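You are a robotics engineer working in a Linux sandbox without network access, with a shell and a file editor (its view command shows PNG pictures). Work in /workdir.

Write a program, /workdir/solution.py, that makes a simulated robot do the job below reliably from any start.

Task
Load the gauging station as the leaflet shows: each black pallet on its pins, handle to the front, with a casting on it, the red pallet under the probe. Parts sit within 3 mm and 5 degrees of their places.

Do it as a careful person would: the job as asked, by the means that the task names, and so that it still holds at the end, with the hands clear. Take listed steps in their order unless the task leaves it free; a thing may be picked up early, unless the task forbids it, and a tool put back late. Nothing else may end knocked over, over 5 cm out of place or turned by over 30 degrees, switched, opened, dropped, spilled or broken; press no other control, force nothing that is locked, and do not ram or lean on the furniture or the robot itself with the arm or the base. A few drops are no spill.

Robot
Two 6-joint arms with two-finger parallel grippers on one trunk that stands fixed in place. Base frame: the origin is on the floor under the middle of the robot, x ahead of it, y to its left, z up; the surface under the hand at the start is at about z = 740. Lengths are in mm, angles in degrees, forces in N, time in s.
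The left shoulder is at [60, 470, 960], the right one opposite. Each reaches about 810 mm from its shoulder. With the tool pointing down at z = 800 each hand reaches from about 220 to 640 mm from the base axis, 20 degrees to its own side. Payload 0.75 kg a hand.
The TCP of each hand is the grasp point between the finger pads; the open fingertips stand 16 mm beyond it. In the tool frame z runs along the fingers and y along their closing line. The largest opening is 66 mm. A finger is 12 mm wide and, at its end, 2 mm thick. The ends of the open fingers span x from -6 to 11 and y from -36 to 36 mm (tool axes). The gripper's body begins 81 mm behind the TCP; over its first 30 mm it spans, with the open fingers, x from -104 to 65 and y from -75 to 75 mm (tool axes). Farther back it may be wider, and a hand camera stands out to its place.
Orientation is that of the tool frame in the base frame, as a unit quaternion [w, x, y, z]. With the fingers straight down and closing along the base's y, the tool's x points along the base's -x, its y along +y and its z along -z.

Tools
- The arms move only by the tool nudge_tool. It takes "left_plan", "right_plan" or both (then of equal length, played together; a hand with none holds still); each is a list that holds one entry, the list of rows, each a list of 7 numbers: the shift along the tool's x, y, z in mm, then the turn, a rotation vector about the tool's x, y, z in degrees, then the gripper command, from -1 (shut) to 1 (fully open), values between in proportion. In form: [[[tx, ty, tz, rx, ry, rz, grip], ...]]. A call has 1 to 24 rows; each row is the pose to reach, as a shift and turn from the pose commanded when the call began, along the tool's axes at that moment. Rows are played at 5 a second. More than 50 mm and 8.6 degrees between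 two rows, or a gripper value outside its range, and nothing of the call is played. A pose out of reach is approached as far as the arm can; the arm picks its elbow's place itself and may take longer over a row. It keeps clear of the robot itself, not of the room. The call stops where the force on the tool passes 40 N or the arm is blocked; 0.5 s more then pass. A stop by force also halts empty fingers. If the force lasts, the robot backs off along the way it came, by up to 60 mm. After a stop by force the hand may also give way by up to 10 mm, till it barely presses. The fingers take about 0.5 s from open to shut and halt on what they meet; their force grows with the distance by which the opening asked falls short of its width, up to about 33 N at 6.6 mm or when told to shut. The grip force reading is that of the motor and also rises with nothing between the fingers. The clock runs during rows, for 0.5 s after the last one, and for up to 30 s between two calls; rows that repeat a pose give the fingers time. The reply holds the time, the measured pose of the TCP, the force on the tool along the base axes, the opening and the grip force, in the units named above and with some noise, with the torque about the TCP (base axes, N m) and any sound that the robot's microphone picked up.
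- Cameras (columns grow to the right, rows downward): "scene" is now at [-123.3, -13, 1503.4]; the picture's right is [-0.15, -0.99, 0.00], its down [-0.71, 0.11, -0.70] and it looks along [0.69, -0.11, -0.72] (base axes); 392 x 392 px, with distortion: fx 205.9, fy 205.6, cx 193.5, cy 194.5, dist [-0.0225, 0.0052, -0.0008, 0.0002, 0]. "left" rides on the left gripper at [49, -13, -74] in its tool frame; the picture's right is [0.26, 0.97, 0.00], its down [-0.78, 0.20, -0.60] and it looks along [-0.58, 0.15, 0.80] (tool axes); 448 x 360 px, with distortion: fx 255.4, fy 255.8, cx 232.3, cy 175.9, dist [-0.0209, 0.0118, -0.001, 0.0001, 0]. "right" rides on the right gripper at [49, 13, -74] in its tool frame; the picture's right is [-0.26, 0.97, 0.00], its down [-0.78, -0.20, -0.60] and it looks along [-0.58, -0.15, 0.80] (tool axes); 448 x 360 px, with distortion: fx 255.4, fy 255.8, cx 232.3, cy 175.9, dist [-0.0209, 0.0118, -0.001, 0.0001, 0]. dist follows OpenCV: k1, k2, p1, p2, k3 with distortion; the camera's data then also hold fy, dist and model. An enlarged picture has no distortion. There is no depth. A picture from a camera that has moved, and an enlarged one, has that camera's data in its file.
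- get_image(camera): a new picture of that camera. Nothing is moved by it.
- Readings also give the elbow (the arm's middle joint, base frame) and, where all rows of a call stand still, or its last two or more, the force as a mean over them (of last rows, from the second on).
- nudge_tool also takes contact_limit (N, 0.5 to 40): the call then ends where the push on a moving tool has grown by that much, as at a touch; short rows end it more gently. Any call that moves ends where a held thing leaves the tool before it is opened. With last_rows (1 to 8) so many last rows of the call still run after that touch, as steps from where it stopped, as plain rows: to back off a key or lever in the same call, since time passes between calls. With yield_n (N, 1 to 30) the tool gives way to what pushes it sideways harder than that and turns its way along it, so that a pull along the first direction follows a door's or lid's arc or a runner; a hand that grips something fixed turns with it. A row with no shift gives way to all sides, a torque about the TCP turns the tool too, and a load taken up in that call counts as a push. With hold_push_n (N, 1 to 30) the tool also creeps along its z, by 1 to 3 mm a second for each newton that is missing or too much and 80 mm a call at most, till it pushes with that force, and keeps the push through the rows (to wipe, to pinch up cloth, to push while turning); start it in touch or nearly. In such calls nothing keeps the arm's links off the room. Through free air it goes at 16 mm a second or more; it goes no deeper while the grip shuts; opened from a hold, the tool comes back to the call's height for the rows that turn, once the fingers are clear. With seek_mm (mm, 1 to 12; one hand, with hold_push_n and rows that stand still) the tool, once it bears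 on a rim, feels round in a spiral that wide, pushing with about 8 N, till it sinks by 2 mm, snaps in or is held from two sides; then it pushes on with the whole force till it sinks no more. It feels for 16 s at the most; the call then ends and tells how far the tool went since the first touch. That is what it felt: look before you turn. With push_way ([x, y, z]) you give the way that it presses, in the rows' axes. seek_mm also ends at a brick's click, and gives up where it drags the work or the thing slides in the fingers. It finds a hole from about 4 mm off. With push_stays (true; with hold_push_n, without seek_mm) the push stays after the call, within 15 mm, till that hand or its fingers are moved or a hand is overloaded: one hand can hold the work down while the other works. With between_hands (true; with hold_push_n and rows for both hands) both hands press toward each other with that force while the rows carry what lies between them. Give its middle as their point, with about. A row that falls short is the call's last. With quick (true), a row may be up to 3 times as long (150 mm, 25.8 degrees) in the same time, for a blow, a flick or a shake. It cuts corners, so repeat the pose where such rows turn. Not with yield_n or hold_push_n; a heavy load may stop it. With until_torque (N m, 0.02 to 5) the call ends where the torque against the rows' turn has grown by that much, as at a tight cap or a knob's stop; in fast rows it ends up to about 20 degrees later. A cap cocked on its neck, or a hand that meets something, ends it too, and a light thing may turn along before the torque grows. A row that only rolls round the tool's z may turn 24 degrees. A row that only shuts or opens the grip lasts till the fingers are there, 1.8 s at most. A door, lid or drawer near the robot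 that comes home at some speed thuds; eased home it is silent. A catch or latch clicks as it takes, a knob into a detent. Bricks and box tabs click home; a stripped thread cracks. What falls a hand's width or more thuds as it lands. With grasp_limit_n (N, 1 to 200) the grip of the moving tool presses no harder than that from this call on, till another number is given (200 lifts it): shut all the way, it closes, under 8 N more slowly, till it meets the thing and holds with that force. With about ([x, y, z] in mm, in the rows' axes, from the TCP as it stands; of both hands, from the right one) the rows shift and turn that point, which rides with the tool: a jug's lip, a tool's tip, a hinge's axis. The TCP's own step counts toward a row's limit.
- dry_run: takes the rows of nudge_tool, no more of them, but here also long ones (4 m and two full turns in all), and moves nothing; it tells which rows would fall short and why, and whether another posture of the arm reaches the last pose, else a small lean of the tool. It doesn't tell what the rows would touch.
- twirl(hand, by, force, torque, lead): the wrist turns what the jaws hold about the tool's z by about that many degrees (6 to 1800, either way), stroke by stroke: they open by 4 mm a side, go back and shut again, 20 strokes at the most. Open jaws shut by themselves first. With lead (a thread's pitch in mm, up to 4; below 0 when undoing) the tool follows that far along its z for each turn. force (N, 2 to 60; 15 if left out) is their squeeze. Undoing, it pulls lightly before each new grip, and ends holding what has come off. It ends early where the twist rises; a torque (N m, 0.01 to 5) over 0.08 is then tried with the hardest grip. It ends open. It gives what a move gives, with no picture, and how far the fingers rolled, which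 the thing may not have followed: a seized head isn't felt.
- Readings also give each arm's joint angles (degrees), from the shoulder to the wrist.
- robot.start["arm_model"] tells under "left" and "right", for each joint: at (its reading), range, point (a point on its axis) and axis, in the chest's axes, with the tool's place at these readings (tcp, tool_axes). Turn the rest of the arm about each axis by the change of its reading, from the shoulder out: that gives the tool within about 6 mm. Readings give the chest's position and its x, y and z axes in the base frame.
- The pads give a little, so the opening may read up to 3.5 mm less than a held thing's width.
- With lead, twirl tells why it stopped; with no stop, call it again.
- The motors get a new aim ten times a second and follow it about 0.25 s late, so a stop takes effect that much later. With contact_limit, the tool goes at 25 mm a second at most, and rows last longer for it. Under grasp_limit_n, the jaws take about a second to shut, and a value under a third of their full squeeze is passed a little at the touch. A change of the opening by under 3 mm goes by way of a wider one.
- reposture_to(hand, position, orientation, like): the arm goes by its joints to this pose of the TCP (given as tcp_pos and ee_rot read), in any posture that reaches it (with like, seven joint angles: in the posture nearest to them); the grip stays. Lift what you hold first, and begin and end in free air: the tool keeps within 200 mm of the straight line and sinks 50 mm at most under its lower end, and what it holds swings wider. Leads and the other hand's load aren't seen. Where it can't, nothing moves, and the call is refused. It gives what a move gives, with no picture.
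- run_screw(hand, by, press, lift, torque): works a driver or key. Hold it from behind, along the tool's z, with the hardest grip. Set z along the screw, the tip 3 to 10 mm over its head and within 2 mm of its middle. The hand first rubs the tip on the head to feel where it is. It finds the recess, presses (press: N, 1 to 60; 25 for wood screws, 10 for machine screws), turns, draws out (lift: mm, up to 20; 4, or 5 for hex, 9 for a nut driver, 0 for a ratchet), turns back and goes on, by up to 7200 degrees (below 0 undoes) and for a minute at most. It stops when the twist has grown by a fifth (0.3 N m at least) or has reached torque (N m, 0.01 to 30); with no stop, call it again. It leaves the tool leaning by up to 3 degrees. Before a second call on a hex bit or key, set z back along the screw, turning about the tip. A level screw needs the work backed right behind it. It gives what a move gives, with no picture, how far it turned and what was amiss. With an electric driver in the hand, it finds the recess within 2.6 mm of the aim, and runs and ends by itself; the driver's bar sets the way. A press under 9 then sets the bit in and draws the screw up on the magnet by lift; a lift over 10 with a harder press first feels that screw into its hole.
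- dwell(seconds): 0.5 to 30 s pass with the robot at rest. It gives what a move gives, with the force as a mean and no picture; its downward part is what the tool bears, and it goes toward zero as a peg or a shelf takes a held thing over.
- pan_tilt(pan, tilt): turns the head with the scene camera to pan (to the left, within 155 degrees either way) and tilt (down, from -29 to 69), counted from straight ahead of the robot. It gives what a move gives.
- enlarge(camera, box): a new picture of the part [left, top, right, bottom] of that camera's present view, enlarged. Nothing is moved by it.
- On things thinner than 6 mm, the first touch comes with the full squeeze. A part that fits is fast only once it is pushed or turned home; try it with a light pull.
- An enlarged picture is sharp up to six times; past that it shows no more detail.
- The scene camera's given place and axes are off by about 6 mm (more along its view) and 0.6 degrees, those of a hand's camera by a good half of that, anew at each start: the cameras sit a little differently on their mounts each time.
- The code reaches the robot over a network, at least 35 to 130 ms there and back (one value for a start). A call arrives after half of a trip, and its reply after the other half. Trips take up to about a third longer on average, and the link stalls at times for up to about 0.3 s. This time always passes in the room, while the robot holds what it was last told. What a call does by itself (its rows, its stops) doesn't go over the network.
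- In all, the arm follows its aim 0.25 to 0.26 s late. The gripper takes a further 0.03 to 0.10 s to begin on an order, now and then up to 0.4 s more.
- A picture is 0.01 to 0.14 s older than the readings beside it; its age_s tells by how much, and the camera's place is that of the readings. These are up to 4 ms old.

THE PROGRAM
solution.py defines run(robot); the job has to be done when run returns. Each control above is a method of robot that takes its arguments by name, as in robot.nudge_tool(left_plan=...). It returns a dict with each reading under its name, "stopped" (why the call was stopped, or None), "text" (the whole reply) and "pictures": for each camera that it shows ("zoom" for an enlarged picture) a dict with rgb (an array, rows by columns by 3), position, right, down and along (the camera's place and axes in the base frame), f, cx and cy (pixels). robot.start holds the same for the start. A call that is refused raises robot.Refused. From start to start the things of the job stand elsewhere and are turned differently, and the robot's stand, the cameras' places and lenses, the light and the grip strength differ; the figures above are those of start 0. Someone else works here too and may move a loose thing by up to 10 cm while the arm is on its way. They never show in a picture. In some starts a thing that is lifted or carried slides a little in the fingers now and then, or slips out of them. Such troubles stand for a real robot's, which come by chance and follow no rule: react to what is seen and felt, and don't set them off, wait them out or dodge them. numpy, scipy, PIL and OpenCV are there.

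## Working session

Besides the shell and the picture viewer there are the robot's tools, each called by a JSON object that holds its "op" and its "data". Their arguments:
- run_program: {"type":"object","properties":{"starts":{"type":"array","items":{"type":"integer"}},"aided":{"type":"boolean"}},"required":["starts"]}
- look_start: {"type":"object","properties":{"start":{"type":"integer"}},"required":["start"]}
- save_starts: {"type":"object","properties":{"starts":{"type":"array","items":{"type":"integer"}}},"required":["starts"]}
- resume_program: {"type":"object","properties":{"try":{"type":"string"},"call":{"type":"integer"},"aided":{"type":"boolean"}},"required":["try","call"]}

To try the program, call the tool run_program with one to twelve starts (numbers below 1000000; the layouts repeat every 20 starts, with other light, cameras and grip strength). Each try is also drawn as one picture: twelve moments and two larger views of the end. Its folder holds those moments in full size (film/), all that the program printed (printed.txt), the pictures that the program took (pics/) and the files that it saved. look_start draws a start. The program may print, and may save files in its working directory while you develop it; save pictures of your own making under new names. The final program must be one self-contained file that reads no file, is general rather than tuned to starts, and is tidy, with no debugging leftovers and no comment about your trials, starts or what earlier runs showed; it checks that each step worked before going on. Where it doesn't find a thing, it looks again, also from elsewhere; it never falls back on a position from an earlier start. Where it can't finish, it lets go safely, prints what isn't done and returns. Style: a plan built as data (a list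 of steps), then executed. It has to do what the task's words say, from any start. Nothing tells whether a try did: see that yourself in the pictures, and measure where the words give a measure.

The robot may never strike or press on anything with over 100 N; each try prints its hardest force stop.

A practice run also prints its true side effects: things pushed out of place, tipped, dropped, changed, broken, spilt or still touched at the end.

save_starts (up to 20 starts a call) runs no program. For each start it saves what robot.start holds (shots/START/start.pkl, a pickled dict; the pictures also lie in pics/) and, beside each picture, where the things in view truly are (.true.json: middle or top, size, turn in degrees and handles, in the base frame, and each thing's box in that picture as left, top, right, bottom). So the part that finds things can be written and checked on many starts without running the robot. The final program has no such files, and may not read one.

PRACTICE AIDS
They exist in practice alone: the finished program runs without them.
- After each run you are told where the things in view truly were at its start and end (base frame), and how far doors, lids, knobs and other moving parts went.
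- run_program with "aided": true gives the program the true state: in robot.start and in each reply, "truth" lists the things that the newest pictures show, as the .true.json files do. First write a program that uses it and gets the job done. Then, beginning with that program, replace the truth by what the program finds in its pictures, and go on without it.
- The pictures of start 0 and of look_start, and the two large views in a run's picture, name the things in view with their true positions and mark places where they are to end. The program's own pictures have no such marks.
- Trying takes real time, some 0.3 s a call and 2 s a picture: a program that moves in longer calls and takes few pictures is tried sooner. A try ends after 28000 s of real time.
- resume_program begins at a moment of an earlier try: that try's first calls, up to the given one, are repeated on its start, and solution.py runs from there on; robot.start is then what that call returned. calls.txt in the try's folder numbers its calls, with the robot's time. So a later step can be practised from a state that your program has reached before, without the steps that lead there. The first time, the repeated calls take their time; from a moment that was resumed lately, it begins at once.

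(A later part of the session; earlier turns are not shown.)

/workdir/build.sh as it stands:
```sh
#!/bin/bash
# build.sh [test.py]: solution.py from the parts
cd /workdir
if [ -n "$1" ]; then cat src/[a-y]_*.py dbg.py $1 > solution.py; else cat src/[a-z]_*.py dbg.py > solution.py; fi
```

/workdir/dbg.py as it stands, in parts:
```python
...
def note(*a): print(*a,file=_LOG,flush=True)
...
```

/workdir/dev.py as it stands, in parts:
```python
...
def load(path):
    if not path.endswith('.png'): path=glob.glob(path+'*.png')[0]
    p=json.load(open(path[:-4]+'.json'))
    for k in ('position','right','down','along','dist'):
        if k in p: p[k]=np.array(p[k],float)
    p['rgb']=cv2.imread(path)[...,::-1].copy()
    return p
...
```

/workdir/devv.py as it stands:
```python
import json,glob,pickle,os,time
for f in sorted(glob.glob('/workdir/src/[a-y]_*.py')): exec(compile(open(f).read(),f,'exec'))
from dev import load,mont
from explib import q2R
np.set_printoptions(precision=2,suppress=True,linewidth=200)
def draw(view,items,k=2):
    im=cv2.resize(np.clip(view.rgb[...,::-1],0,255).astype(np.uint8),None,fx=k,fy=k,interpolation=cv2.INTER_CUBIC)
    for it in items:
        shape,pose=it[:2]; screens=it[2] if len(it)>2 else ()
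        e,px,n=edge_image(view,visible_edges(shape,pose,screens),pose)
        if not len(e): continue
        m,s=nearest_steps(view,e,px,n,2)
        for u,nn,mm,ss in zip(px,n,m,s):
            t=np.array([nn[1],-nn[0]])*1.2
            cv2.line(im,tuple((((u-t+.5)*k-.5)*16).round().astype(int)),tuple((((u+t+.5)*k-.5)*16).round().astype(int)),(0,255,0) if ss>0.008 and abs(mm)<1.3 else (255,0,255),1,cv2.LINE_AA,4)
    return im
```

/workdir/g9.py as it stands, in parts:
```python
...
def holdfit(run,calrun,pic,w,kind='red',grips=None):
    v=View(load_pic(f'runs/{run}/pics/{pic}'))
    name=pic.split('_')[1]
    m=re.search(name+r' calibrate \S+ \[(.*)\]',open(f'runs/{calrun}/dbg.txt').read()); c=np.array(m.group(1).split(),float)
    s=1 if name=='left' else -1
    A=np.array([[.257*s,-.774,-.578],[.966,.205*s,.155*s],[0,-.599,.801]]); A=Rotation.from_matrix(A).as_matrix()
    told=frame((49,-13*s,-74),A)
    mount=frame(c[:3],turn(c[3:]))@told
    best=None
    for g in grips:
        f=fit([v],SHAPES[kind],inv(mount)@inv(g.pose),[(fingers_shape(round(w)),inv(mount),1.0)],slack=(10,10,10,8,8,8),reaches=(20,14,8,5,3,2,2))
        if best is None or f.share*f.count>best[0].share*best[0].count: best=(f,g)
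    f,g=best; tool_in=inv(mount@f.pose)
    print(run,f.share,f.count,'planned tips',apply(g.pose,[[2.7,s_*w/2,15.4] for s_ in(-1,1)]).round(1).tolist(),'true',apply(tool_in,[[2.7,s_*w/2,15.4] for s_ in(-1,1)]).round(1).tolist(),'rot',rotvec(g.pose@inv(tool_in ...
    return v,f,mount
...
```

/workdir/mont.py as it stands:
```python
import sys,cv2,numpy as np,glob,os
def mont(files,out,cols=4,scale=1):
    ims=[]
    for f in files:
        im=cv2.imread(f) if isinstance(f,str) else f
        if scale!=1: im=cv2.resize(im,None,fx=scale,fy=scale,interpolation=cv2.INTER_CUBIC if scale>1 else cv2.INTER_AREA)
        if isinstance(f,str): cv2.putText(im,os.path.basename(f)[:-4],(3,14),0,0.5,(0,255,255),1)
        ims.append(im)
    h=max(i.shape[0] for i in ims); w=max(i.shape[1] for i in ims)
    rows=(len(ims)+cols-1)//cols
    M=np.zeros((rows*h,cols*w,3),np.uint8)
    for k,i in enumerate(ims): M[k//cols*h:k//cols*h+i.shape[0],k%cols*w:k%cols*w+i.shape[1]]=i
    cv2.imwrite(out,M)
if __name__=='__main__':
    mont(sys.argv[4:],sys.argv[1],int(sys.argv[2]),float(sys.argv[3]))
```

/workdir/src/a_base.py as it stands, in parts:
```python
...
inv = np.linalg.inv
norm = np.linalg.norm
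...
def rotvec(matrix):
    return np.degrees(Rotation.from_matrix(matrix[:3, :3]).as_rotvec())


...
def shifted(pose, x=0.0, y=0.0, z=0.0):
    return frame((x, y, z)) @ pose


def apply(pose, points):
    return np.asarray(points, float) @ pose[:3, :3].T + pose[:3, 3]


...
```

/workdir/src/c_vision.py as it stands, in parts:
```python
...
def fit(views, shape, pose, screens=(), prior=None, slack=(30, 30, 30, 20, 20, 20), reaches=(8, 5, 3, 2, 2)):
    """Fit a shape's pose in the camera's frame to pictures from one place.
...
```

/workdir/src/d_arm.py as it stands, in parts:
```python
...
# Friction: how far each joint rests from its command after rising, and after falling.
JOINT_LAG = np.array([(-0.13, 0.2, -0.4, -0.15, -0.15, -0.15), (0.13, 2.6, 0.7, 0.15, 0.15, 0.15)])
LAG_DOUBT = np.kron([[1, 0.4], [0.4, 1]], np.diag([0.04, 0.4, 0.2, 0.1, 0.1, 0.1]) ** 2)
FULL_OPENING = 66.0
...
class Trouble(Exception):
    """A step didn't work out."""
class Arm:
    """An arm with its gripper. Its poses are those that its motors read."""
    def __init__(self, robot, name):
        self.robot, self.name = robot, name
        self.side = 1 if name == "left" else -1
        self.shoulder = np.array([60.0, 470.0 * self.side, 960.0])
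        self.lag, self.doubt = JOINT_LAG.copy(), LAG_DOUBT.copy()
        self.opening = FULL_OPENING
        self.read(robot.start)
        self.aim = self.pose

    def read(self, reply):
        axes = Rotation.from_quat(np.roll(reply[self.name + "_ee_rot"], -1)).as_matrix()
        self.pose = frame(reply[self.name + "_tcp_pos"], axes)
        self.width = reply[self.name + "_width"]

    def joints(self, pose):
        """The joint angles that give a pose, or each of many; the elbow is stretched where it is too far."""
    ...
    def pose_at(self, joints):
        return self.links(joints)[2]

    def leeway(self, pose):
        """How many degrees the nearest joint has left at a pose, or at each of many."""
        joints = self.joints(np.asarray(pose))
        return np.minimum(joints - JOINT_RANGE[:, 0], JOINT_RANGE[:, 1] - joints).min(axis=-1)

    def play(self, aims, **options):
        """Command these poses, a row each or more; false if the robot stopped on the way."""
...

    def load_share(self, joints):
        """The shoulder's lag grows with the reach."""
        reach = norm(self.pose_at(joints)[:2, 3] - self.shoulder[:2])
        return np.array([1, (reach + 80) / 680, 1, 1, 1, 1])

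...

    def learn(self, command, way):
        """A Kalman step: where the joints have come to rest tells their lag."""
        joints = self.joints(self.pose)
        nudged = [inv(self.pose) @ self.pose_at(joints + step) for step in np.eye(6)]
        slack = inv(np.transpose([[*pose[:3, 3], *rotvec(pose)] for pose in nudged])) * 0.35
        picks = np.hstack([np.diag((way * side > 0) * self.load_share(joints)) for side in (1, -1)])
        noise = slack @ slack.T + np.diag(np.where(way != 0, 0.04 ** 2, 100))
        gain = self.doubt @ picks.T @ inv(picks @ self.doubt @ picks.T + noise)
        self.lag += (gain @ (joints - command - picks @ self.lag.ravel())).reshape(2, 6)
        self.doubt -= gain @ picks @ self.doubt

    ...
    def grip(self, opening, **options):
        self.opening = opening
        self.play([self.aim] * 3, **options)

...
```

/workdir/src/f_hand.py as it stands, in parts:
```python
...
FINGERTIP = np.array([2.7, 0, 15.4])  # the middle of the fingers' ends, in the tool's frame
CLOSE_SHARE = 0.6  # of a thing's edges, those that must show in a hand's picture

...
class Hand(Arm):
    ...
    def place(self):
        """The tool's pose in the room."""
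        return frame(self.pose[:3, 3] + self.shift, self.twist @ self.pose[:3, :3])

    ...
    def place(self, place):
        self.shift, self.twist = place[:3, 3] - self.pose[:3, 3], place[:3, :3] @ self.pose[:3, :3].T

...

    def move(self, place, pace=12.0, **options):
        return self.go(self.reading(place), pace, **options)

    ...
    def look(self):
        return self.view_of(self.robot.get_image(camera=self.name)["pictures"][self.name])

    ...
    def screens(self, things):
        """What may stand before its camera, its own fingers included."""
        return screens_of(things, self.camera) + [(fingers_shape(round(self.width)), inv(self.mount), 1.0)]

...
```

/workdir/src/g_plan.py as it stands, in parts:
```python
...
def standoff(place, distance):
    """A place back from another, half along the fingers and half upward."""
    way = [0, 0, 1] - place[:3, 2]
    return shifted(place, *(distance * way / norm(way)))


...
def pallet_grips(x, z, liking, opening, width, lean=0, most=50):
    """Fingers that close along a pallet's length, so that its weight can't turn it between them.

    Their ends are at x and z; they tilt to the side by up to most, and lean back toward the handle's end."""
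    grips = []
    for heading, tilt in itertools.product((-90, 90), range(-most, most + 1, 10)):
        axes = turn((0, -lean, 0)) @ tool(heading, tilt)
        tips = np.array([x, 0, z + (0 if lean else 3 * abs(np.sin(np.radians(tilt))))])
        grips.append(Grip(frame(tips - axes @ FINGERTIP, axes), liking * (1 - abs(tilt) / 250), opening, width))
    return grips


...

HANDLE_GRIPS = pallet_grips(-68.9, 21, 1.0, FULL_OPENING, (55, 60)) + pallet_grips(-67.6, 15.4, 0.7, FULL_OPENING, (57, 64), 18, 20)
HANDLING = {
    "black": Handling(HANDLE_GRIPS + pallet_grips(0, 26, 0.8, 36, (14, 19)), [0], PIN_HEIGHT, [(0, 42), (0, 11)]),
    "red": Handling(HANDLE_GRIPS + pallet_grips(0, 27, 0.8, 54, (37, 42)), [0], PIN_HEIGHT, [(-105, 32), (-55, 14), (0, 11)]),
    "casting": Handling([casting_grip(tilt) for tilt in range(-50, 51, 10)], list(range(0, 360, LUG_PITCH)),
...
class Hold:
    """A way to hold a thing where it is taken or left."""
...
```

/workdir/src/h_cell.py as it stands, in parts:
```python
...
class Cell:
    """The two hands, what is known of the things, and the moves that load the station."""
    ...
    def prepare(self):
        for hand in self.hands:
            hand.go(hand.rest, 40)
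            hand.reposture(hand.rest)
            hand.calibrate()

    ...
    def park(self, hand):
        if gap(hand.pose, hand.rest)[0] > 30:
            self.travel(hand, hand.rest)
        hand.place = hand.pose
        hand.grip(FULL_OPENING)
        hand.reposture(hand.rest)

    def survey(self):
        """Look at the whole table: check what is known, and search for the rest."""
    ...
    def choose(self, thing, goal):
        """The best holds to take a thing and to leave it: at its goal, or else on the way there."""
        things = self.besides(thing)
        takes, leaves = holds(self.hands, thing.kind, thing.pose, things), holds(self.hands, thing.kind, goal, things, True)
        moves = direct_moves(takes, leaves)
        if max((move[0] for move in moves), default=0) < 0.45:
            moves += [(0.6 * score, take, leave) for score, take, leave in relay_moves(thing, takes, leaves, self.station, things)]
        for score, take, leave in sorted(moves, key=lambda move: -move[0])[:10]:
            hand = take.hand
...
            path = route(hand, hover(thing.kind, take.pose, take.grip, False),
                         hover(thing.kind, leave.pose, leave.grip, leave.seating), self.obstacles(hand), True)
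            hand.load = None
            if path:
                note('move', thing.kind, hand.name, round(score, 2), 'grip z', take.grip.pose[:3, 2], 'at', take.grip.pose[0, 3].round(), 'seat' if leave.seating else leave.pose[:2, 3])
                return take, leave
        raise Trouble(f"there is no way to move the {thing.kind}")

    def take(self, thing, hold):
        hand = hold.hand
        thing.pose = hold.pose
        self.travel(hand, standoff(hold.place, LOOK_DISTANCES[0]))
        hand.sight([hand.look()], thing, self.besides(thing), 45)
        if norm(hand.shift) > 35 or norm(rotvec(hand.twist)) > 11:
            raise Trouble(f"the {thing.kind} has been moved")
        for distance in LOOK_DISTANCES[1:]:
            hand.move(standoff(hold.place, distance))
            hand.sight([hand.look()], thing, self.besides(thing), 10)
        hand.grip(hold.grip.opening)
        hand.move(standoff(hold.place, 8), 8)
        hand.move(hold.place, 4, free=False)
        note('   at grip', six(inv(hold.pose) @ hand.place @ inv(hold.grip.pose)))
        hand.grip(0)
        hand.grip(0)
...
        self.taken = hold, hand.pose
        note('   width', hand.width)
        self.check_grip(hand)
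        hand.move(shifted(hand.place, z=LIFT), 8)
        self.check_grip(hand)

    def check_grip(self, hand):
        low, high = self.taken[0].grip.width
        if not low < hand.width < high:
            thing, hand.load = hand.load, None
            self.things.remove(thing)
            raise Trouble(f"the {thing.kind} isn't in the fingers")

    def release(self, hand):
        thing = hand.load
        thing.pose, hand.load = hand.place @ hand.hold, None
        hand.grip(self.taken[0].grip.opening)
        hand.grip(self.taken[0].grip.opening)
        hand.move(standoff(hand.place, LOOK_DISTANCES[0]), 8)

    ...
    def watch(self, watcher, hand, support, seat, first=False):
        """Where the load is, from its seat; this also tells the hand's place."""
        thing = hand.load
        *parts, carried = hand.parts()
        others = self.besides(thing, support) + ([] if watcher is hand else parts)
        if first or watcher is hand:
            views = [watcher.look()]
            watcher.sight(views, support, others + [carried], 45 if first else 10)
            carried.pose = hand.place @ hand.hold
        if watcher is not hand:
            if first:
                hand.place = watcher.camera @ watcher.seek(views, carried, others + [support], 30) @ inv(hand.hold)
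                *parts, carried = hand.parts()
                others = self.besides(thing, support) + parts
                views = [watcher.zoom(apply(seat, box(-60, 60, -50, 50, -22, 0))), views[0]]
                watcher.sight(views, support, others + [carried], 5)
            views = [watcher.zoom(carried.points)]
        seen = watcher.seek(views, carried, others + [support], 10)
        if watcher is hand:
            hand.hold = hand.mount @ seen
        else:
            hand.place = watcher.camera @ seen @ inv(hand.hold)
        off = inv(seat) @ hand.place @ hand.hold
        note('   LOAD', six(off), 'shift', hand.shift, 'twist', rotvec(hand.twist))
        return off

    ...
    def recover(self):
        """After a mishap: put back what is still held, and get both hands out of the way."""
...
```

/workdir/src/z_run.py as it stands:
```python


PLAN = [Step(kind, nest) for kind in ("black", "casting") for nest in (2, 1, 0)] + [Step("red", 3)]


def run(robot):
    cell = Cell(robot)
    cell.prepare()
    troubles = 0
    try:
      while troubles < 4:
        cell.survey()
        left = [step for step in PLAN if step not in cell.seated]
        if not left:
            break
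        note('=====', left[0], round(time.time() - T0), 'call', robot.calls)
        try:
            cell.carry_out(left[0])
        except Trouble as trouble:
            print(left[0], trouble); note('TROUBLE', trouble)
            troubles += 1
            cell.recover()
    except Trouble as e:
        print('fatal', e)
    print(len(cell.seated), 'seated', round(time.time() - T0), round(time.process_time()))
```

```bash
cd /workdir && sed -n 1,25p dev.py | head -30; sed -i "s/load_pic(f'runs\/{run}\/pics\/{pic}')/load(f'runs\/{run}\/pics\/{pic}.png')/; s/_draw(/draw(/" g9.py; python3 g9.py
```

```text
import json,cv2,numpy as np,glob,pickle
from scipy.spatial.transform import Rotation as Rot
from mont import mont
np.set_printoptions(precision=2,suppress=True,linewidth=200)
def load(path):
    if not path.endswith('.png'): path=glob.glob(path+'*.png')[0]
    p=json.load(open(path[:-4]+'.json'))
    for k in ('position','right','down','along','dist'):
        if k in p: p[k]=np.array(p[k],float)
    p['rgb']=cv2.imread(path)[...,::-1].copy()
    return p
def proj(p,P):
    d=np.asarray(P,float)-p['position']; z=d@p['along']
    x=d@p['right']/z; y=d@p['down']/z
    if 'dist' in p:
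        k1,k2,p1,p2,k3=p['dist']; r=x*x+y*y; g=1+r*(k1+r*(k2+r*k3))
        x,y=x*g+2*p1*x*y+p2*(r+2*x*x),y*g+p1*(r+2*y*y)+2*p2*x*y
    return np.stack([p['cx']+p['f']*x,p['cy']+p.get('fy',p['f'])*y],-1)
def hit(p,u,v,z):
    d=p['along']+p['right']*(u-p['cx'])/p['f']+p['down']*(v-p['cy'])/p.get('fy',p['f'])
    return p['position']+d*(z-p['position'][2])/d[2]
def plot(series,title='',w=330,h=210):
    im=np.full((h,w,3),255,np.uint8); lo=min(np.min(s) for s in series); hi=max(np.max(s) for s in series)+1e-6
    for s,c in zip(series,[(255,0,0),(0,0,255),(0,160,0),(0,0,0)]):
        p=np.column_stack([10+np.arange(len(s))*(w-20)/(len(s)-1),h-10-(np.array(s)-lo)/(hi-lo)*(h-30)]).round().astype(np.int32)
031_start1 0.9452054794520548 69 planned tips [[-96.6, -0.0, 6.0], [-38.6, 0.0, 24.8]] true [[-98.0, 1.3, 11.6], [-39.0, 0.6, 26.6]] rot [ 9.5 -3.7  3.4]
032_start6 0.8875 71 planned tips [[-96.4, -0.0, 6.0], [-38.8, 0.0, 24.8]] true [[-97.9, 0.9, 12.0], [-38.7, 0.5, 25.0]] rot [ 7.6 -5.6  2.4]
```

```bash
cd /workdir && cat > g10.py <<'EOF'
import sys
from devv import *
class R: start={n+k:v for n in('left','right') for k,v in(('_ee_rot',[0,0,1,0]),('_tcp_pos',[0,0,0]),('_width',66))}
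arms={n:Arm(R,n) for n in('left','right')}
def torques(arm,q,com):
    f=lambda j:apply(arm.pose_at(j),com)[2]
    return np.array([-(f(q+.01*e)-f(q-.01*e))/np.radians(.02) for e in np.eye(6)])/1000   # lever in m
rows=[]
for d in sys.argv[1:]:
    LOG,M=pickle.load(open(f'runs/{d}/log.pkl','rb'))
    bad=set()
    for name,kind,hold,cmd,way,q,at in M:
        if d in('030_start1','030_start3') and name=='right': continue
        com=apply(hold,[-14,0,12] if kind!='casting' else [0,0,10]) if kind else np.zeros(3)
        rows.append((d+name,kind,way,q-cmd,torques(arms[name],q,com),norm(arms[name].pose_at(q)[:2,3]-arms[name].shoulder[:2]),q))
groups=sorted({r[0] for r in rows}); kinds=[k for k in('black','red','casting') if any(r[1]==k for r in rows)]
for j in range(6):
    A=[];b=[]
    for g,kind,way,lag,t,reach,q in rows:
        if way[j]==0: continue
        s=(reach+80)/680 if j==1 else 1
        a=[s*(g==G and way[j]*w>0) for G in groups for w in(1,-1)]
        a+=[t[j]*(kind==k) for k in kinds]+[-way[j]*abs(t[j])*(kind==k) for k in kinds]
        A.append(a);b.append(lag[j])
    A=np.array(A,float);b=np.array(b); x=np.linalg.lstsq(A,b,rcond=1e-6)[0]; n=len(kinds)
    print(j,'rms',np.std(A@x-b).round(2),'sag deg/m',dict(zip(kinds,x[-2*n:-n].round(2))),'fric',x[-n:],'base',x[:-2*n].reshape(-1,2).round(1).tolist())
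EOF
python3 g10.py 030_start1 030_start3 030_start6
```

```text
0 rms 0.24 sag deg/m {'black': np.float64(0.0), 'red': np.float64(0.0)} fric [0. 0.] base [[0.0, 0.2], [-0.1, 0.1], [-0.1, 0.2], [-0.1, 0.0]]
1 rms 0.22 sag deg/m {'black': np.float64(1.39), 'red': np.float64(1.68)} fric [0.34 0.94] base [[0.3, 3.0], [0.2, 3.7], [0.3, 3.1], [0.3, 3.0]]
2 rms 0.23 sag deg/m {'black': np.float64(0.57), 'red': np.float64(1.63)} fric [0.13 0.6 ] base [[-0.2, 0.7], [0.0, 0.6], [-0.1, 0.6], [0.0, 0.5]]
3 rms 0.22 sag deg/m {'black': np.float64(5.2), 'red': np.float64(5.62)} fric [ 0.92 -0.5 ] base [[-0.2, 0.1], [-0.2, -0.1], [-0.1, -0.0], [-0.2, 0.1]]
4 rms 0.18 sag deg/m {'black': np.float64(1.36), 'red': np.float64(1.87)} fric [0.95 0.2 ] base [[-0.2, 0.0], [-0.2, 0.0], [-0.1, 0.1], [-0.2, 0.1]]
5 rms 0.24 sag deg/m {'black': np.float64(22.76), 'red': np.float64(30.39)} fric [ 1.92 13.41] base [[-0.1, 0.1], [0.1, 0.2], [0.0, 0.2], [-0.0, 0.0]]
```

```bash
cd /workdir && python3 - <<'EOF'
s=open('src/d_arm.py').read()
s=s.replace('''JOINT_LAG = np.array([(-0.13, 0.2, -0.4, -0.15, -0.15, -0.15), (0.13, 2.6, 0.7, 0.15, 0.15, 0.15)])
''','''JOINT_LAG = np.array([(-0.13, 0.25, -0.2, -0.15, -0.15, -0.1), (0.13, 2.9, 0.65, 0.1, 0.1, 0.15)])
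# Under a black pallet's weight: degrees of sag, and of more friction, for each mm that a degree of the joint lifts it.
JOINT_SAG, LOAD_FRICTION = np.array([0, 0.077, 0.057, 0.27, 0.08, 1.3]), np.array([0, 0.03, 0.017, 0, 0, 0])
''')
s=s.replace('''        self.opening = FULL_OPENING
''','''        self.opening = FULL_OPENING
        self.weight, self.weight_at = 0.0, np.zeros(3)  # what it carries, and where in the tool's frame
''',1)
a=s.index('    def load_share('); b=s.index('    def learn(')
s=s[:a]+'''    def reach_share(self, joints):
        """The shoulder's lag grows with the reach."""
        reach = norm(self.pose_at(joints)[:2, 3] - self.shoulder[:2])
        return np.array([1, (reach + 80) / 680, 1, 1, 1, 1])

    def sag(self, joints, way):
        """What the carried weight adds to the lag of joints that move this way."""
        if not self.weight:
            return np.zeros(6)
        height, *others = (apply(self.pose_at(joints + step), self.weight_at)[2] for step in (0, *np.eye(6)))
        lifts = self.weight * (np.array(others) - height)
        return -JOINT_SAG * lifts - LOAD_FRICTION * np.abs(lifts) * way

    def follow(self, path, free=True, **options):
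        """Lead the tool along a path, each joint commanded ahead by its lag.

        At the end the commands ease off, so that the joints don't creep. In free air the lag is learnt."""
        start = at = self.joints(self.pose)
        way, aims = np.zeros(6), []
        for pose in path:
            step = self.joints(pose) - at
            step[np.abs(step) < 0.04] = 0
            at, way = at + step, np.where(step != 0, np.sign(step), way)
            lag = self.lag * self.reach_share(at)
            command = at - lag.mean(axis=0) + way * (lag[1] - lag[0]) / 2 - self.sag(at, way)
            aims.append(self.pose_at(command))
        done = self.play(aims + [aims[-1]] * 3 + [self.pose_at(at - lag.mean(axis=0) - self.sag(at, 0))], **options)
        self.doubt += LAG_DOUBT * min(1, 0.005 + np.abs(at - start).max() / 100)
        if done and free:
            MOVES.append((self.name, getattr(getattr(self, 'load', None), 'kind', None), getattr(self, 'hold', None), command, way, self.joints(self.pose), at))
            self.learn(command + self.sag(at, way), way)
        return done

'''+s[b:]
s=s.replace("self.load_share(joints)","self.reach_share(joints)")
open('src/d_arm.py','w').write(s)
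s=open('src/f_hand.py').read()
s=s.replace('''    def move(self, place''','''    def carry(self, thing, hold=None):
        """From now on it holds this thing, or nothing."""
        self.load, self.hold, self.weight = thing, hold, 0.0
        if thing:
            self.weight, middle = WEIGHTS[thing.kind]
            self.weight_at = apply(hold, middle)

    def move(self, place''')
s=s.replace('''CLOSE_SHARE =''','''WEIGHTS = {"black": (1.0, (-15, 0, 11)), "red": (1.3, (-12, 0, 14)), "casting": (0.15, (0, 0, 8))}  # with their middles
CLOSE_SHARE =''',1)
open('src/f_hand.py','w').write(s)
s=open('src/h_cell.py').read()
s=s.replace("hand.load, hand.hold = thing, inv(take.grip.pose)","hand.carry(thing, inv(take.grip.pose))").replace("            hand.load = None\n","            hand.carry(None)\n")
s=s.replace("hand.load, hand.hold = thing, inv(hold.grip.pose)","hand.carry(thing, inv(hold.grip.pose))")
s=s.replace('''            thing, hand.load = hand.load, None
''','''            thing = hand.load
            hand.carry(None)
''')
s=s.replace('''        thing.pose, hand.load = hand.place @ hand.hold, None
''','''        thing.pose = hand.place @ hand.hold
        hand.carry(None)
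''')
open('src/h_cell.py','w').write(s)
EOF
cat > t34.py <<'EOF'
def run(robot):
    cell=Cell(robot); cell.prepare(); cell.survey()
    def tilt(p):
        r=robot.get_image(camera='scene')
        t=min([t for t in r['truth'] if 'master' in t['name']],key=lambda t:norm(np.array(t['centre'])-p[:3,3]))
        return t['tilt'],int(t['foot_top_z'][0]-740)
    global LIFT
    LIFT=22
    thing=[t for t in cell.things if t.kind=='red'][0]
    W=(5,65)
    tests=[('plain',pallet_grips(-68.9,21,1,66,W,0,0)),('lean20 low',pallet_grips(-68.3,12,1,66,W,20,0)),('lean20 low t10',[g for g in pallet_grips(-68.3,12.7,1,66,W,20,10) if abs(g.pose[1,2])>.1]),
           ('lean17 low',pallet_grips(-68.3,10.8,1,66,W,17,0)),('ring',pallet_grips(0,27,1,54,W,0,0))]
    for name,grips in tests:
        hs=[Hold(min(h.leeway(thing.pose@g.pose),h.leeway(standoff(thing.pose@g.pose,80))),h,g,thing.pose) for h in cell.hands for g in grips]
        hold=max(hs,key=lambda h:h.score); hand=hold.hand
        if hold.score<=0: print(name,'no room'); continue
        try:
            cell.take(thing,hold)
            out=[]; w=hand.width; lift=hand.place[2,3]-hold.place[2,3]
            v=hand.look(); f=fit([v],thing.shape,inv(hand.mount)@hand.hold,hand.screens([]),slack=(10,10,10,8,8,8),reaches=(20,14,8,5,3,2,2))
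            tips=apply(inv(hand.mount@f.pose),[[2.7,s*w/2,15.4] for s in(-1,1)]).round(1).tolist()
            for limit in (200,24,20,17,14,12,10,8):
                hand.play([hand.aim]*5,grasp_limit_n=limit)
                t=tilt(hand.place); out.append((limit,*t))
                if t[1]<2: break
            print(name,'w',w,'lift',round(lift),tips,out)
            hand.opening=66; hand.play([hand.aim]*4,grasp_limit_n=200)
            hand.carry(None); hand.move(shifted(hand.place,z=60)); cell.park(hand); cell.survey(); thing=[t for t in cell.things if t.kind=='red'][0]
        except Trouble as e:
            print(name,e); break
EOF
./build.sh t34.py
```

```text
(no output)
```

{"op": "run_program", "data": {"starts": [3,6], "aided": true}}

```text
start 3: the program ran to its end; ended at 130 s after 90 calls; force stops 0; side effects: none; picture: runs/033_start3/film.png
truly, at the start (base frame, mm): small pallet middle [250.0, 403.0, 757.0], turned -175.0 degrees; small casting middle [294.0, 145.0, 754.0], turned -81.0 degrees; small pallet middle [412.0, 429.0, 757.0], turned 179.0 degrees; small casting middle [277.0, 52.0, 754.0], turned -64.0 degrees; small pallet middle [255.0, -198.0, 757.0], turned 10.0 degrees; small casting middle [256.0, -52.0, 754.0], turned -89.0 degrees; small master pallet middle [410.0, -321.0, 759.0], turned -67.0 degrees; casting tray middle [277.0, 52.0, 747.0], turned -98.0 degrees
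truly, at the end (base frame, mm): small pallet middle [250.0, 403.0, 757.0], turned -175.0 degrees; small casting middle [294.0, 145.0, 754.0], turned -81.0 degrees; small pallet middle [412.0, 429.0, 757.0], turned 179.0 degrees; small casting middle [277.0, 52.0, 754.0], turned -64.0 degrees; small pallet middle [255.0, -198.0, 757.0], turned 10.0 degrees; small casting middle [256.0, -52.0, 754.0], turned -89.0 degrees; small master pallet middle [413.0, -321.0, 759.0], turned -67.0 degrees
plain w 57.9 lift 16 [[-40.2, 1.8, 19.8], [-98.1, 1.5, 20.2]] [(200, 1, 15), (24, 1, 16), (20, 1, 16), (17, 1, 16), (14, 2, 13), (12, 2, 13), (10, 7, 0)]
lean20 low no room
lean20 low t10 no room
lean17 low no room
ring w 38.0 lift 23 [[18.9, 0.5, 28.3], [-19.1, 0.2, 28.3]] [(200, 0, 21), (24, 0, 21), (20, 0, 21), (17, 0, 21), (14, 0, 21), (12, 0, 21), (10, 0, 21), (8, 1, 21)]

start 6: the program ran to its end; ended at 38 s after 17 calls; force stops 0; side effects: none; picture: runs/033_start6/film.png
truly, at the start (base frame, mm): small pallet middle [353.0, 290.0, 757.0], turned -167.0 degrees; small casting middle [404.0, 54.0, 754.0], turned -77.0 degrees; small pallet middle [518.0, 412.0, 757.0], turned 163.0 degrees; small casting middle [394.0, -41.0, 754.0], turned -60.0 degrees; small pallet middle [363.0, -331.0, 757.0], turned 19.0 degrees; small casting middle [391.0, -136.0, 754.0], turned -43.0 degrees; small master pallet middle [528.0, -348.0, 759.0], turned -11.0 degrees; casting tray middle [394.0, -41.0, 747.0], turned -94.0 degrees
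truly, at the end (base frame, mm): small pallet middle [353.0, 290.0, 757.0], turned -167.0 degrees; small casting middle [404.0, 54.0, 754.0], turned -77.0 degrees; small pallet middle [518.0, 412.0, 757.0], turned 163.0 degrees; small casting middle [394.0, -41.0, 754.0], turned -60.0 degrees; small pallet middle [363.0, -331.0, 757.0], turned 19.0 degrees; small casting middle [391.0, -136.0, 754.0], turned -43.0 degrees; small master pallet middle [604.0, -404.0, 759.0], turned -4.0 degrees; casting tray middle [394.0, -41.0, 747.0], turned -94.0 degrees
plain the right hand doesn't see the red
```

```bash
cd /workdir && python3 - <<'EOF'
s=open('t34.py').read()
s=s.replace("[('plain',pallet_grips(-68.9,21,1,66,W,0,0)),","[").replace(",('ring',pallet_grips(0,27,1,54,W,0,0))]",",('lean14 low',pallet_grips(-68.3,13,1,66,W,14,0))]")
s=s.replace("print(name,e); break","print(name,e); cell.recover(); cell.survey(); thing=[t for t in cell.things if t.kind=='red'][0]")
open('t34.py','w').write(s)
EOF
./build.sh t34.py
```

```text
(no output)
```

{"op": "run_program", "data": {"starts": [1,6], "aided": true}}

```text
start 1: the program ran to its end; ended at 223 s after 156 calls; force stops 0; side effects: none; picture: runs/034_start1/film.png
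truly, at the start (base frame, mm): small pallet middle [253.0, 131.0, 757.0], turned -163.0 degrees; small casting middle [268.0, -90.0, 754.0], turned -71.0 degrees; small pallet middle [423.0, 218.0, 757.0], turned 152.0 degrees; small casting middle [268.0, -185.0, 754.0], turned -54.0 degrees; small pallet middle [246.0, -444.0, 757.0], turned 1.0 degrees; small casting middle [276.0, -280.0, 754.0], turned -37.0 degrees; small master pallet middle [442.0, -527.0, 759.0], turned 63.0 degrees; casting tray middle [268.0, -185.0, 747.0], turned -88.0 degrees; leaflet middle [681.0, 61.0, 873.0], turned -81.0 degrees
truly, at the end (base frame, mm): small pallet middle [253.0, 131.0, 757.0], turned -163.0 degrees; small casting middle [268.0, -90.0, 754.0], turned -71.0 degrees; small pallet middle [423.0, 218.0, 757.0], turned 152.0 degrees; small casting middle [268.0, -185.0, 754.0], turned -54.0 degrees; small pallet middle [246.0, -444.0, 757.0], turned 1.0 degrees; small casting middle [276.0, -280.0, 754.0], turned -37.0 degrees; small master pallet middle [422.0, -520.0, 759.0], turned 63.0 degrees
The right arm was stopped: stopped in row 4 (right hand): the held thing left the tool; the commanded pose is now the measured one
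lean20 low w 62.7 lift 18 [[-38.2, 1.1, 23.9], [-97.1, 1.3, 2.3]] [(200, 0, 16), (24, 0, 16), (20, 0, 17), (17, 0, 0)]
lean20 low t10 w 62.8 lift 11 [[-38.6, -0.1, 25.0], [-97.7, -0.0, 3.8]] [(200, 2, 8), (24, 2, 9), (20, 2, 9), (17, 4, 0)]
lean17 low w 62.0 lift 22 [[-37.9, -0.4, 20.0], [-97.4, -0.5, 2.6]] [(200, 0, 20), (24, 0, 20), (20, 0, 20), (17, 0, 20), (14, 0, 21), (12, 0, 21), (10, 0, 21), (8, 0, 21)]
lean14 low w 61.5 lift 17 [[-38.2, -0.5, 19.0], [-98.0, -0.3, 4.3]] [(200, 0, 18), (24, 0, 18), (20, 0, 18), (17, 0, 18), (14, 0, 19), (12, 0, 19), (10, 0, 19), (8, 0, 19)]

start 6: the program ran to its end; ended at 228 s after 152 calls; force stops 0; side effects: none; picture: runs/034_start6/film.png
truly, at the start (base frame, mm): small pallet middle [353.0, 290.0, 757.0], turned -167.0 degrees; small casting middle [404.0, 54.0, 754.0], turned -77.0 degrees; small pallet middle [518.0, 412.0, 757.0], turned 163.0 degrees; small casting middle [394.0, -41.0, 754.0], turned -60.0 degrees; small pallet middle [363.0, -331.0, 757.0], turned 19.0 degrees; small casting middle [391.0, -136.0, 754.0], turned -43.0 degrees; small master pallet middle [528.0, -348.0, 759.0], turned -11.0 degrees; casting tray middle [394.0, -41.0, 747.0], turned -94.0 degrees
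truly, at the end (base frame, mm): small pallet middle [353.0, 290.0, 757.0], turned -167.0 degrees; small casting middle [404.0, 54.0, 754.0], turned -77.0 degrees; small pallet middle [518.0, 412.0, 757.0], turned 163.0 degrees; small casting middle [394.0, -41.0, 754.0], turned -60.0 degrees; small pallet middle [363.0, -331.0, 757.0], turned 19.0 degrees; small casting middle [391.0, -136.0, 754.0], turned -43.0 degrees; small master pallet middle [535.0, -331.0, 759.0], turned -11.0 degrees
lean20 low w 62.9 lift 15 [[-97.1, -0.0, 3.1], [-38.0, -0.4, 24.7]] [(200, 1, 13), (24, 1, 13), (20, 6, 0)]
The right arm was stopped: stopped in row 4 (right hand): the held thing left the tool; the commanded pose is now the measured one
lean20 low t10 w 63.0 lift 22 [[-97.6, -1.5, 4.5], [-38.3, -1.6, 25.7]] [(200, 0, 20), (24, 0, 20), (20, 0, 0)]
lean17 low w 61.9 lift 11 [[-97.2, -0.2, 2.9], [-37.7, -0.3, 20.0]] [(200, 1, 9), (24, 1, 10), (20, 1, 10), (17, 1, 11), (14, 1, 11), (12, 1, 11), (10, 1, 12), (8, 1, 12)]
The right arm was stopped: stopped in row 4 (right hand): the held thing left the tool; the commanded pose is now the measured one
lean14 low w 60.9 lift 22 [[-97.9, -0.7, 8.6], [-38.3, -1.0, 20.9]] [(200, 2, 19), (24, 2, 19), (20, 2, 19), (17, 2, 19), (14, 2, 19), (12, 2, 19), (10, 2, 19), (8, 0, 0)]
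```

```bash
cd /workdir
python3 - <<'EOF'
s=open('src/g_plan.py').read()
s=s.replace("z + (0 if lean else 3 * abs(np.sin(np.radians(tilt))))","z + 3 * abs(np.sin(np.radians(tilt)))")
s=s.replace("pallet_grips(-67.6, 15.4, 0.7, FULL_OPENING, (57, 64), 18, 20)","pallet_grips(-68.2, 10.6, 0.7, FULL_OPENING, (58.5, 64), 17, 20)")
s=s.replace("(37, 42)","(36, 42)")
open('src/g_plan.py','w').write(s)
s=open('src/h_cell.py').read()
s=s.replace('''        off = inv(seat) @ hand.place @ hand.hold
        note(''','''        if norm(rotvec(hand.twist)) > 14:
            raise Trouble(f"the {thing.kind} has turned in the fingers")
        off = inv(seat) @ hand.place @ hand.hold
        note(''')
open('src/h_cell.py','w').write(s)
s=open('src/z_run.py').read().replace("troubles < 4","troubles < 3")
open('src/z_run.py','w').write(s)
EOF
./build.sh
```

```text
(no output)
```

{"op": "run_program", "data": {"starts": [13,6]}}

```text
start 13: the program ran to its end; ended at 572 s after 274 calls; force stops 0; side effects: none; picture: runs/035_start13/film.png
truly, at the start (base frame, mm): small pallet middle [264.0, 312.0, 757.0], turned -161.0 degrees; small casting middle [272.0, 76.0, 754.0], turned -69.0 degrees; small pallet middle [409.0, 340.0, 757.0], turned 13.0 degrees; small casting middle [275.0, -19.0, 754.0], turned -52.0 degrees; small pallet middle [279.0, -334.0, 757.0], turned 10.0 degrees; small casting middle [286.0, -113.0, 754.0], turned -35.0 degrees; small master pallet middle [448.0, -413.0, 759.0], turned -106.0 degrees; casting tray middle [275.0, -19.0, 747.0], turned -86.0 degrees
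truly, at the end (base frame, mm): small pallet middle [436.0, 35.0, 819.0], turned -90.0 degrees; small casting middle [272.0, 76.0, 754.0], turned -69.0 degrees; small pallet middle [436.0, 135.0, 819.0], turned -90.0 degrees; small casting middle [275.0, -19.0, 754.0], turned -52.0 degrees; small pallet middle [436.0, -65.0, 819.0], turned -90.0 degrees; small casting middle [292.0, -104.0, 754.0], turned -38.0 degrees; small master pallet middle [448.0, -413.0, 759.0], turned -106.0 degrees
a casting in the right nest the right hand doesn't see the black
a casting in the right nest the right hand doesn't see the black
a casting in the right nest the right hand doesn't see the black
3 seated 414 62

start 6: the program ran to its end; ended at 719 s after 293 calls; force stops 0; side effects: none; picture: runs/035_start6/film.png
truly, at the start (base frame, mm): small pallet middle [353.0, 290.0, 757.0], turned -167.0 degrees; small casting middle [404.0, 54.0, 754.0], turned -77.0 degrees; small pallet middle [518.0, 412.0, 757.0], turned 163.0 degrees; small casting middle [394.0, -41.0, 754.0], turned -60.0 degrees; small pallet middle [363.0, -331.0, 757.0], turned 19.0 degrees; small casting middle [391.0, -136.0, 754.0], turned -43.0 degrees; small master pallet middle [528.0, -348.0, 759.0], turned -11.0 degrees; casting tray middle [394.0, -41.0, 747.0], turned -94.0 degrees
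truly, at the end (base frame, mm): small pallet middle [536.0, 85.0, 819.0], turned -90.0 degrees; small casting middle [404.0, 54.0, 754.0], turned -77.0 degrees; small pallet middle [536.0, 185.0, 819.0], turned -90.0 degrees; small casting middle [394.0, -41.0, 754.0], turned -60.0 degrees; small pallet middle [536.0, -15.0, 819.0], turned -91.0 degrees; small casting middle [400.0, -124.0, 754.0], turned -52.0 degrees; small master pallet middle [528.0, -348.0, 759.0], turned -11.0 degrees
The right arm was stopped: stopped in row 6 (right hand): the arm was blocked; the commanded pose is now the measured one
a casting in the right nest the left hand doesn't see the casting
a casting in the right nest the left hand doesn't see the casting
a casting in the right nest the left hand doesn't see the casting
3 seated 502 78
```

```bash
cd /workdir; for r in 035_start13 035_start6; do grep -e ===== -e ^move -e FINAL -e TROUBLE runs/$r/dbg.txt | cut -c1-120 | head -12; awk '/a casting in/{c++} c==1' runs/$r/dbg.txt | grep -v ^check | cut -c1-130; done
```

```text
===== a black pallet in the right nest 22 call 12
move black right 0.7 grip z [ 0.  0. -1.] at -69.0 seat
   FINAL [-0.16 -0.56 -0.25  0.12  0.22 -0.02]
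===== a black pallet in the middle nest 82 call 53
move black left 0.98 grip z [ 0.   -0.17 -0.98] at -69.0 seat
   FINAL [ 0.33  0.1  -0.89 -0.23 -0.05  0.  ]
===== a black pallet in the left nest 156 call 105
move black left 0.98 grip z [ 0.  0. -1.] at -69.0 seat
   FINAL [ 0.16 -0.22  0.07 -0.16  0.05 -0.11]
===== a casting in the right nest 214 call 149
move casting right 1.04 grip z [ 0.17  0.   -0.98] at 1.0 seat
TROUBLE the right hand doesn't see the black
===== a casting in the right nest 214 call 149
move casting right 1.04 grip z [ 0.17  0.   -0.98] at 1.0 seat
41 right casting 0.98/130
   off [-3.61 -3.71  8.03  0.68  0.49 -1.78]
   corr right q [ 62.7  20.4 104.8 -11.7  51.5  74.2] shift [ 3.01  4.55 -8.11] twist [-0.71 -0.44  1.78]
42 right casting 0.95/125
   off [ 0.26 -0.09 -2.63 -0.33 -0.03 -0.08]
   corr right q [ 61.9  25.2 107.4 -12.2  43.7  76.9] shift [ 2.75  4.34 -5.47] twist [-0.38 -0.44  1.86]
   at grip [ 0.49  1.45  0.56  0.2  -0.1   0.06]
   width 54.2
43 right black 0.83/44
   off [ 3.49  1.87 -6.88  0.04  0.91  0.26]
   corr right q [47.8 41.9 57.3 -7.2 74.5 51.3] shift [-2.31  2.56  1.33] twist [-0.44 -1.35  1.59]
44 right casting 0.73/96
   off [ 0.5   0.48 -2.48 -0.16 -0.07 -0.64]
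   LOAD [-5.54 -1.42 47.34 -0.24 -0.82 -0.92] shift [-2.31  2.56  1.33] twist [-0.44 -1.35  1.59]
45 right black 0.84/38
   off [ 0.03  0.2   0.27  0.27 -0.41 -0.01]
   corr right q [47.1 43.4 55.2 -6.1 75.1 49.3] shift [-1.68  2.8   1.06] twist [-0.7  -0.94  1.61]
46 right casting 0.73/96
   off [-0.17  0.04  0.12  0.02  0.19 -3.95]
   LOAD [-0.01  0.31 43.8  -0.09  0.56 -3.84] shift [-1.68  2.8   1.06] twist [-0.7  -0.94  1.61]
47 right black 0.80/33
   off [ 0.25  0.13 -0.14 -1.13 -0.35  0.11]
   corr right q [47.1 43.8 59.9 -6.4 69.1 46.2] shift [-1.52  1.37  1.17] twist [ 0.43 -0.61  1.49]
48 right casting 0.80/105
   off [-0.13  0.02 -0.02  0.12  0.58  4.07]
   LOAD [ 0.11 -1.34 16.12  1.14  0.71  3.91] shift [-1.52  1.37  1.17] twist [ 0.43 -0.61  1.49]
49 right black 0.76/31
   off [ 0.11 -0.04  0.14  0.27 -1.84  0.74]
   corr right q [48.  44.9 58.1 -8.4 70.8 51.2] shift [0.49 1.71 1.02] twist [0.18 1.24 0.75]
50 right casting 0.79/104
   off [-0.13  0.06  0.14  0.27 -0.01 -0.93]
   LOAD [ 0.3   1.06 15.54 -0.01  1.79 -1.53] shift [0.49 1.71 1.02] twist [0.18 1.24 0.75]
51 right black 0.74/31
   off [-2.04 -0.55 -1.46 -4.83  3.65 -0.79]
   corr right q [48.5 43.4 61.2 -9.7 68.  50.8] shift [-1.68 -3.37  2.25] twist [ 4.98 -2.45  1.6 ]
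52 right casting 0.78/103
   off [-0.29 -0.02 -0.08 -0.1   1.06  1.08]
   LOAD [-1.47 -2.14 16.46  4.76 -2.56  2.03] shift [-1.68 -3.37  2.25] twist [ 4.98 -2.45  1.6 ]
53 right black 0.70/30
   off [ 2.12 -0.43 -1.97 -1.82 -0.86 -0.37]
   corr right q [ 49.1  49.7  49.1 -10.8  79.   51.7] shift [-2.77 -5.11  4.2 ] twist [ 6.82 -1.6   1.9 ]
54 right casting 0.78/103
   off [ 0.07 -0.03 -0.26 -0.16  0.47  4.34]
   LOAD [-0.35 -0.59 18.02  1.83  0.98  4.72] shift [-2.77 -5.11  4.2 ] twist [ 6.82 -1.6   1.9 ]
55 right black 0.67/29
   off [-0.26 -0.34 -1.25 -0.07  1.12 -0.51]
TROUBLE the right hand doesn't see the black
56 survey 
===== a black pallet in the right nest 24 call 12
move black right 0.35 grip z [ 0.  0. -1.] at -69.0 [ 343.82 -311.61]
===== a black pallet in the right nest 53 call 37
move black right 0.43 grip z [ 0.27  0.34 -0.9 ] at -73.0 seat
   FINAL [-0.02 -0.62 -0.59  0.04 -0.1  -0.75]
===== a black pallet in the middle nest 152 call 87
move black left 0.93 grip z [-0.   -0.34 -0.94] at -69.0 seat
   FINAL [ 0.03 -0.42  0.48  0.47  0.42  0.5 ]
===== a black pallet in the left nest 219 call 133
move black left 0.98 grip z [ 0.  0. -1.] at -69.0 seat
   FINAL [ 0.13 -0.16  0.85 -0.11  0.09  0.02]
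===== a casting in the right nest 280 call 178
===== a casting in the right nest 280 call 178
move casting right 0.41 grip z [ 0.64  0.   -0.77] at -5.0 seat
43 right casting 0.90/74
   off [-11.89   7.6    4.56   2.22   0.    -0.32]
   corr right q [ 64.6  26.8 105.2 -52.7  51.7 113.3] shift [10.75 -6.44 -4.34] twist [-2.17  0.49  0.32]
44 right casting 0.66/81
   off [-0.64 -0.37 -2.61 -0.08  0.8  -0.38]
   corr right q [ 64.   33.5 105.4 -58.7  46.6 122.2] shift [10.71 -6.23 -1.92] twist [-2.27 -0.31  0.69]
   at grip [-0.32  1.43  0.23  0.09  0.13  0.05]
   width 54.3
45 left black 0.81/104
   off [ -6.62  -1.3  -14.36   1.85  -1.16  -3.07]
   corr left q [ -22.4   51.8   46.6  -52.9   71.8 -117.1] shift [ 3.55  6.65 10.52] twist [-1.85  1.15  3.07]
46 left casting 0.49/58
   off [14.33 11.58  4.34  0.72 -1.1   3.06]
TROUBLE the left hand doesn't see the casting
47 survey 
```

```bash
cd /workdir && python3 mont.py /tmp/m.png 3 0.8 runs/035_start13/d04{2,3,4,9}.jpg runs/035_start6/d04{4,6}.jpg
```

```text
(no output)
```

View /tmp/m.png

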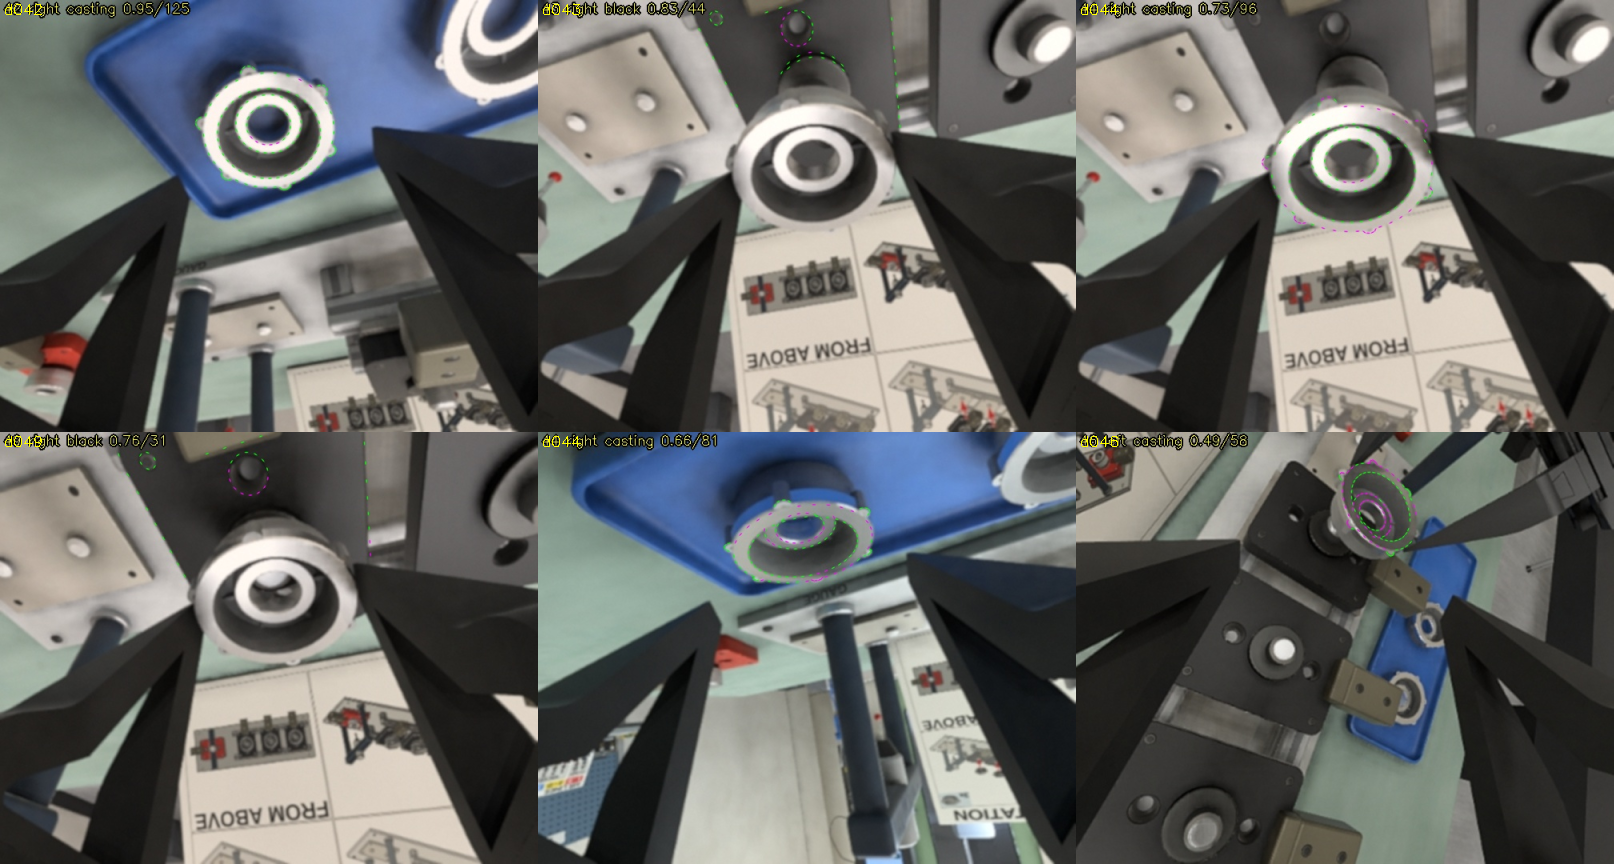

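```bash
cd /workdir && ls runs/035_start6/pics | grep png | tail -32 | tr '\n' ' '; ls runs/035_start13/pics | grep png | tail -22 | tr '\n' ' '
```

```text
179_right.png 180_zoom.png 181_zoom.png 183_zoom.png 186_zoom.png 188_zoom.png 190_zoom.png 194_zoom.png 205_scene.png 206_zoom.png 207_zoom.png 208_zoom.png 209_zoom.png 212_right.png 214_right.png 227_left.png 249_scene.png 250_zoom.png 251_zoom.png 252_zoom.png 253_zoom.png 256_right.png 258_right.png 270_left.png 294_scene.png 295_zoom.png 296_zoom.png 297_zoom.png 298_zoom.png 301_right.png 303_right.png 315_left.png 227_zoom.png 228_zoom.png 229_zoom.png 230_zoom.png 233_right.png 235_right.png 245_right.png 247_right.png 249_right.png 252_right.png 254_right.png 273_scene.png 274_zoom.png 275_zoom.png 276_zoom.png 277_zoom.png 280_right.png 282_right.png 292_right.png 294_right.png 296_right.png 298_right.png 
```

```bash
cd /workdir && sed -n 178,205p runs/035_start6/calls.txt | grep -n image; cat > t35.py <<'EOF'
def run(robot):
    robot.enlarge(camera='left',box=[170,10,310,122])
    robot.enlarge(camera='left',box=[280,120,400,260])
    robot.get_image(camera='right')
    robot.enlarge(camera='right',box=[130,30,330,190])
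EOF
./build.sh t35.py
```

```text
4:181 399.4 s get_image
6:183 403.4 s get_image
17:194 438.2 s get_image
```

{"op": "resume_program", "data": {"try": "035_start6", "call": 194}}

```text
start 6: the program ran to its end; ended at 437 s after 4 calls; force stops 0; side effects: pl cover is still touched; picture: runs/036_start6/film.png
truly, at the start (base frame, mm): small pallet middle [353.0, 290.0, 757.0], turned -167.0 degrees; small casting middle [404.0, 54.0, 754.0], turned -77.0 degrees; small pallet middle [518.0, 412.0, 757.0], turned 163.0 degrees; small casting middle [394.0, -41.0, 754.0], turned -60.0 degrees; small pallet middle [363.0, -331.0, 757.0], turned 19.0 degrees; small casting middle [391.0, -136.0, 754.0], turned -43.0 degrees; small master pallet middle [528.0, -348.0, 759.0], turned -11.0 degrees; casting tray middle [394.0, -41.0, 747.0], turned -94.0 degrees
truly, at the end (base frame, mm): small pallet middle [536.0, 85.0, 819.0], turned -90.0 degrees; small casting middle [404.0, 54.0, 754.0], turned -77.0 degrees; small pallet middle [536.0, 185.0, 819.0], turned -90.0 degrees; small casting middle [394.0, -41.0, 754.0], turned -60.0 degrees; small pallet middle [536.0, -15.0, 819.0], turned -90.0 degrees; small casting middle [554.0, -3.0, 875.0], turned 31.0 degrees; small master pallet middle [528.0, -348.0, 759.0], turned -11.0 degrees; casting tray middle [394.0, -41.0, 747.0], turned -94.0 degrees; leaflet middle [764.0, 53.0, 873.0], turned -92.0 degrees
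```

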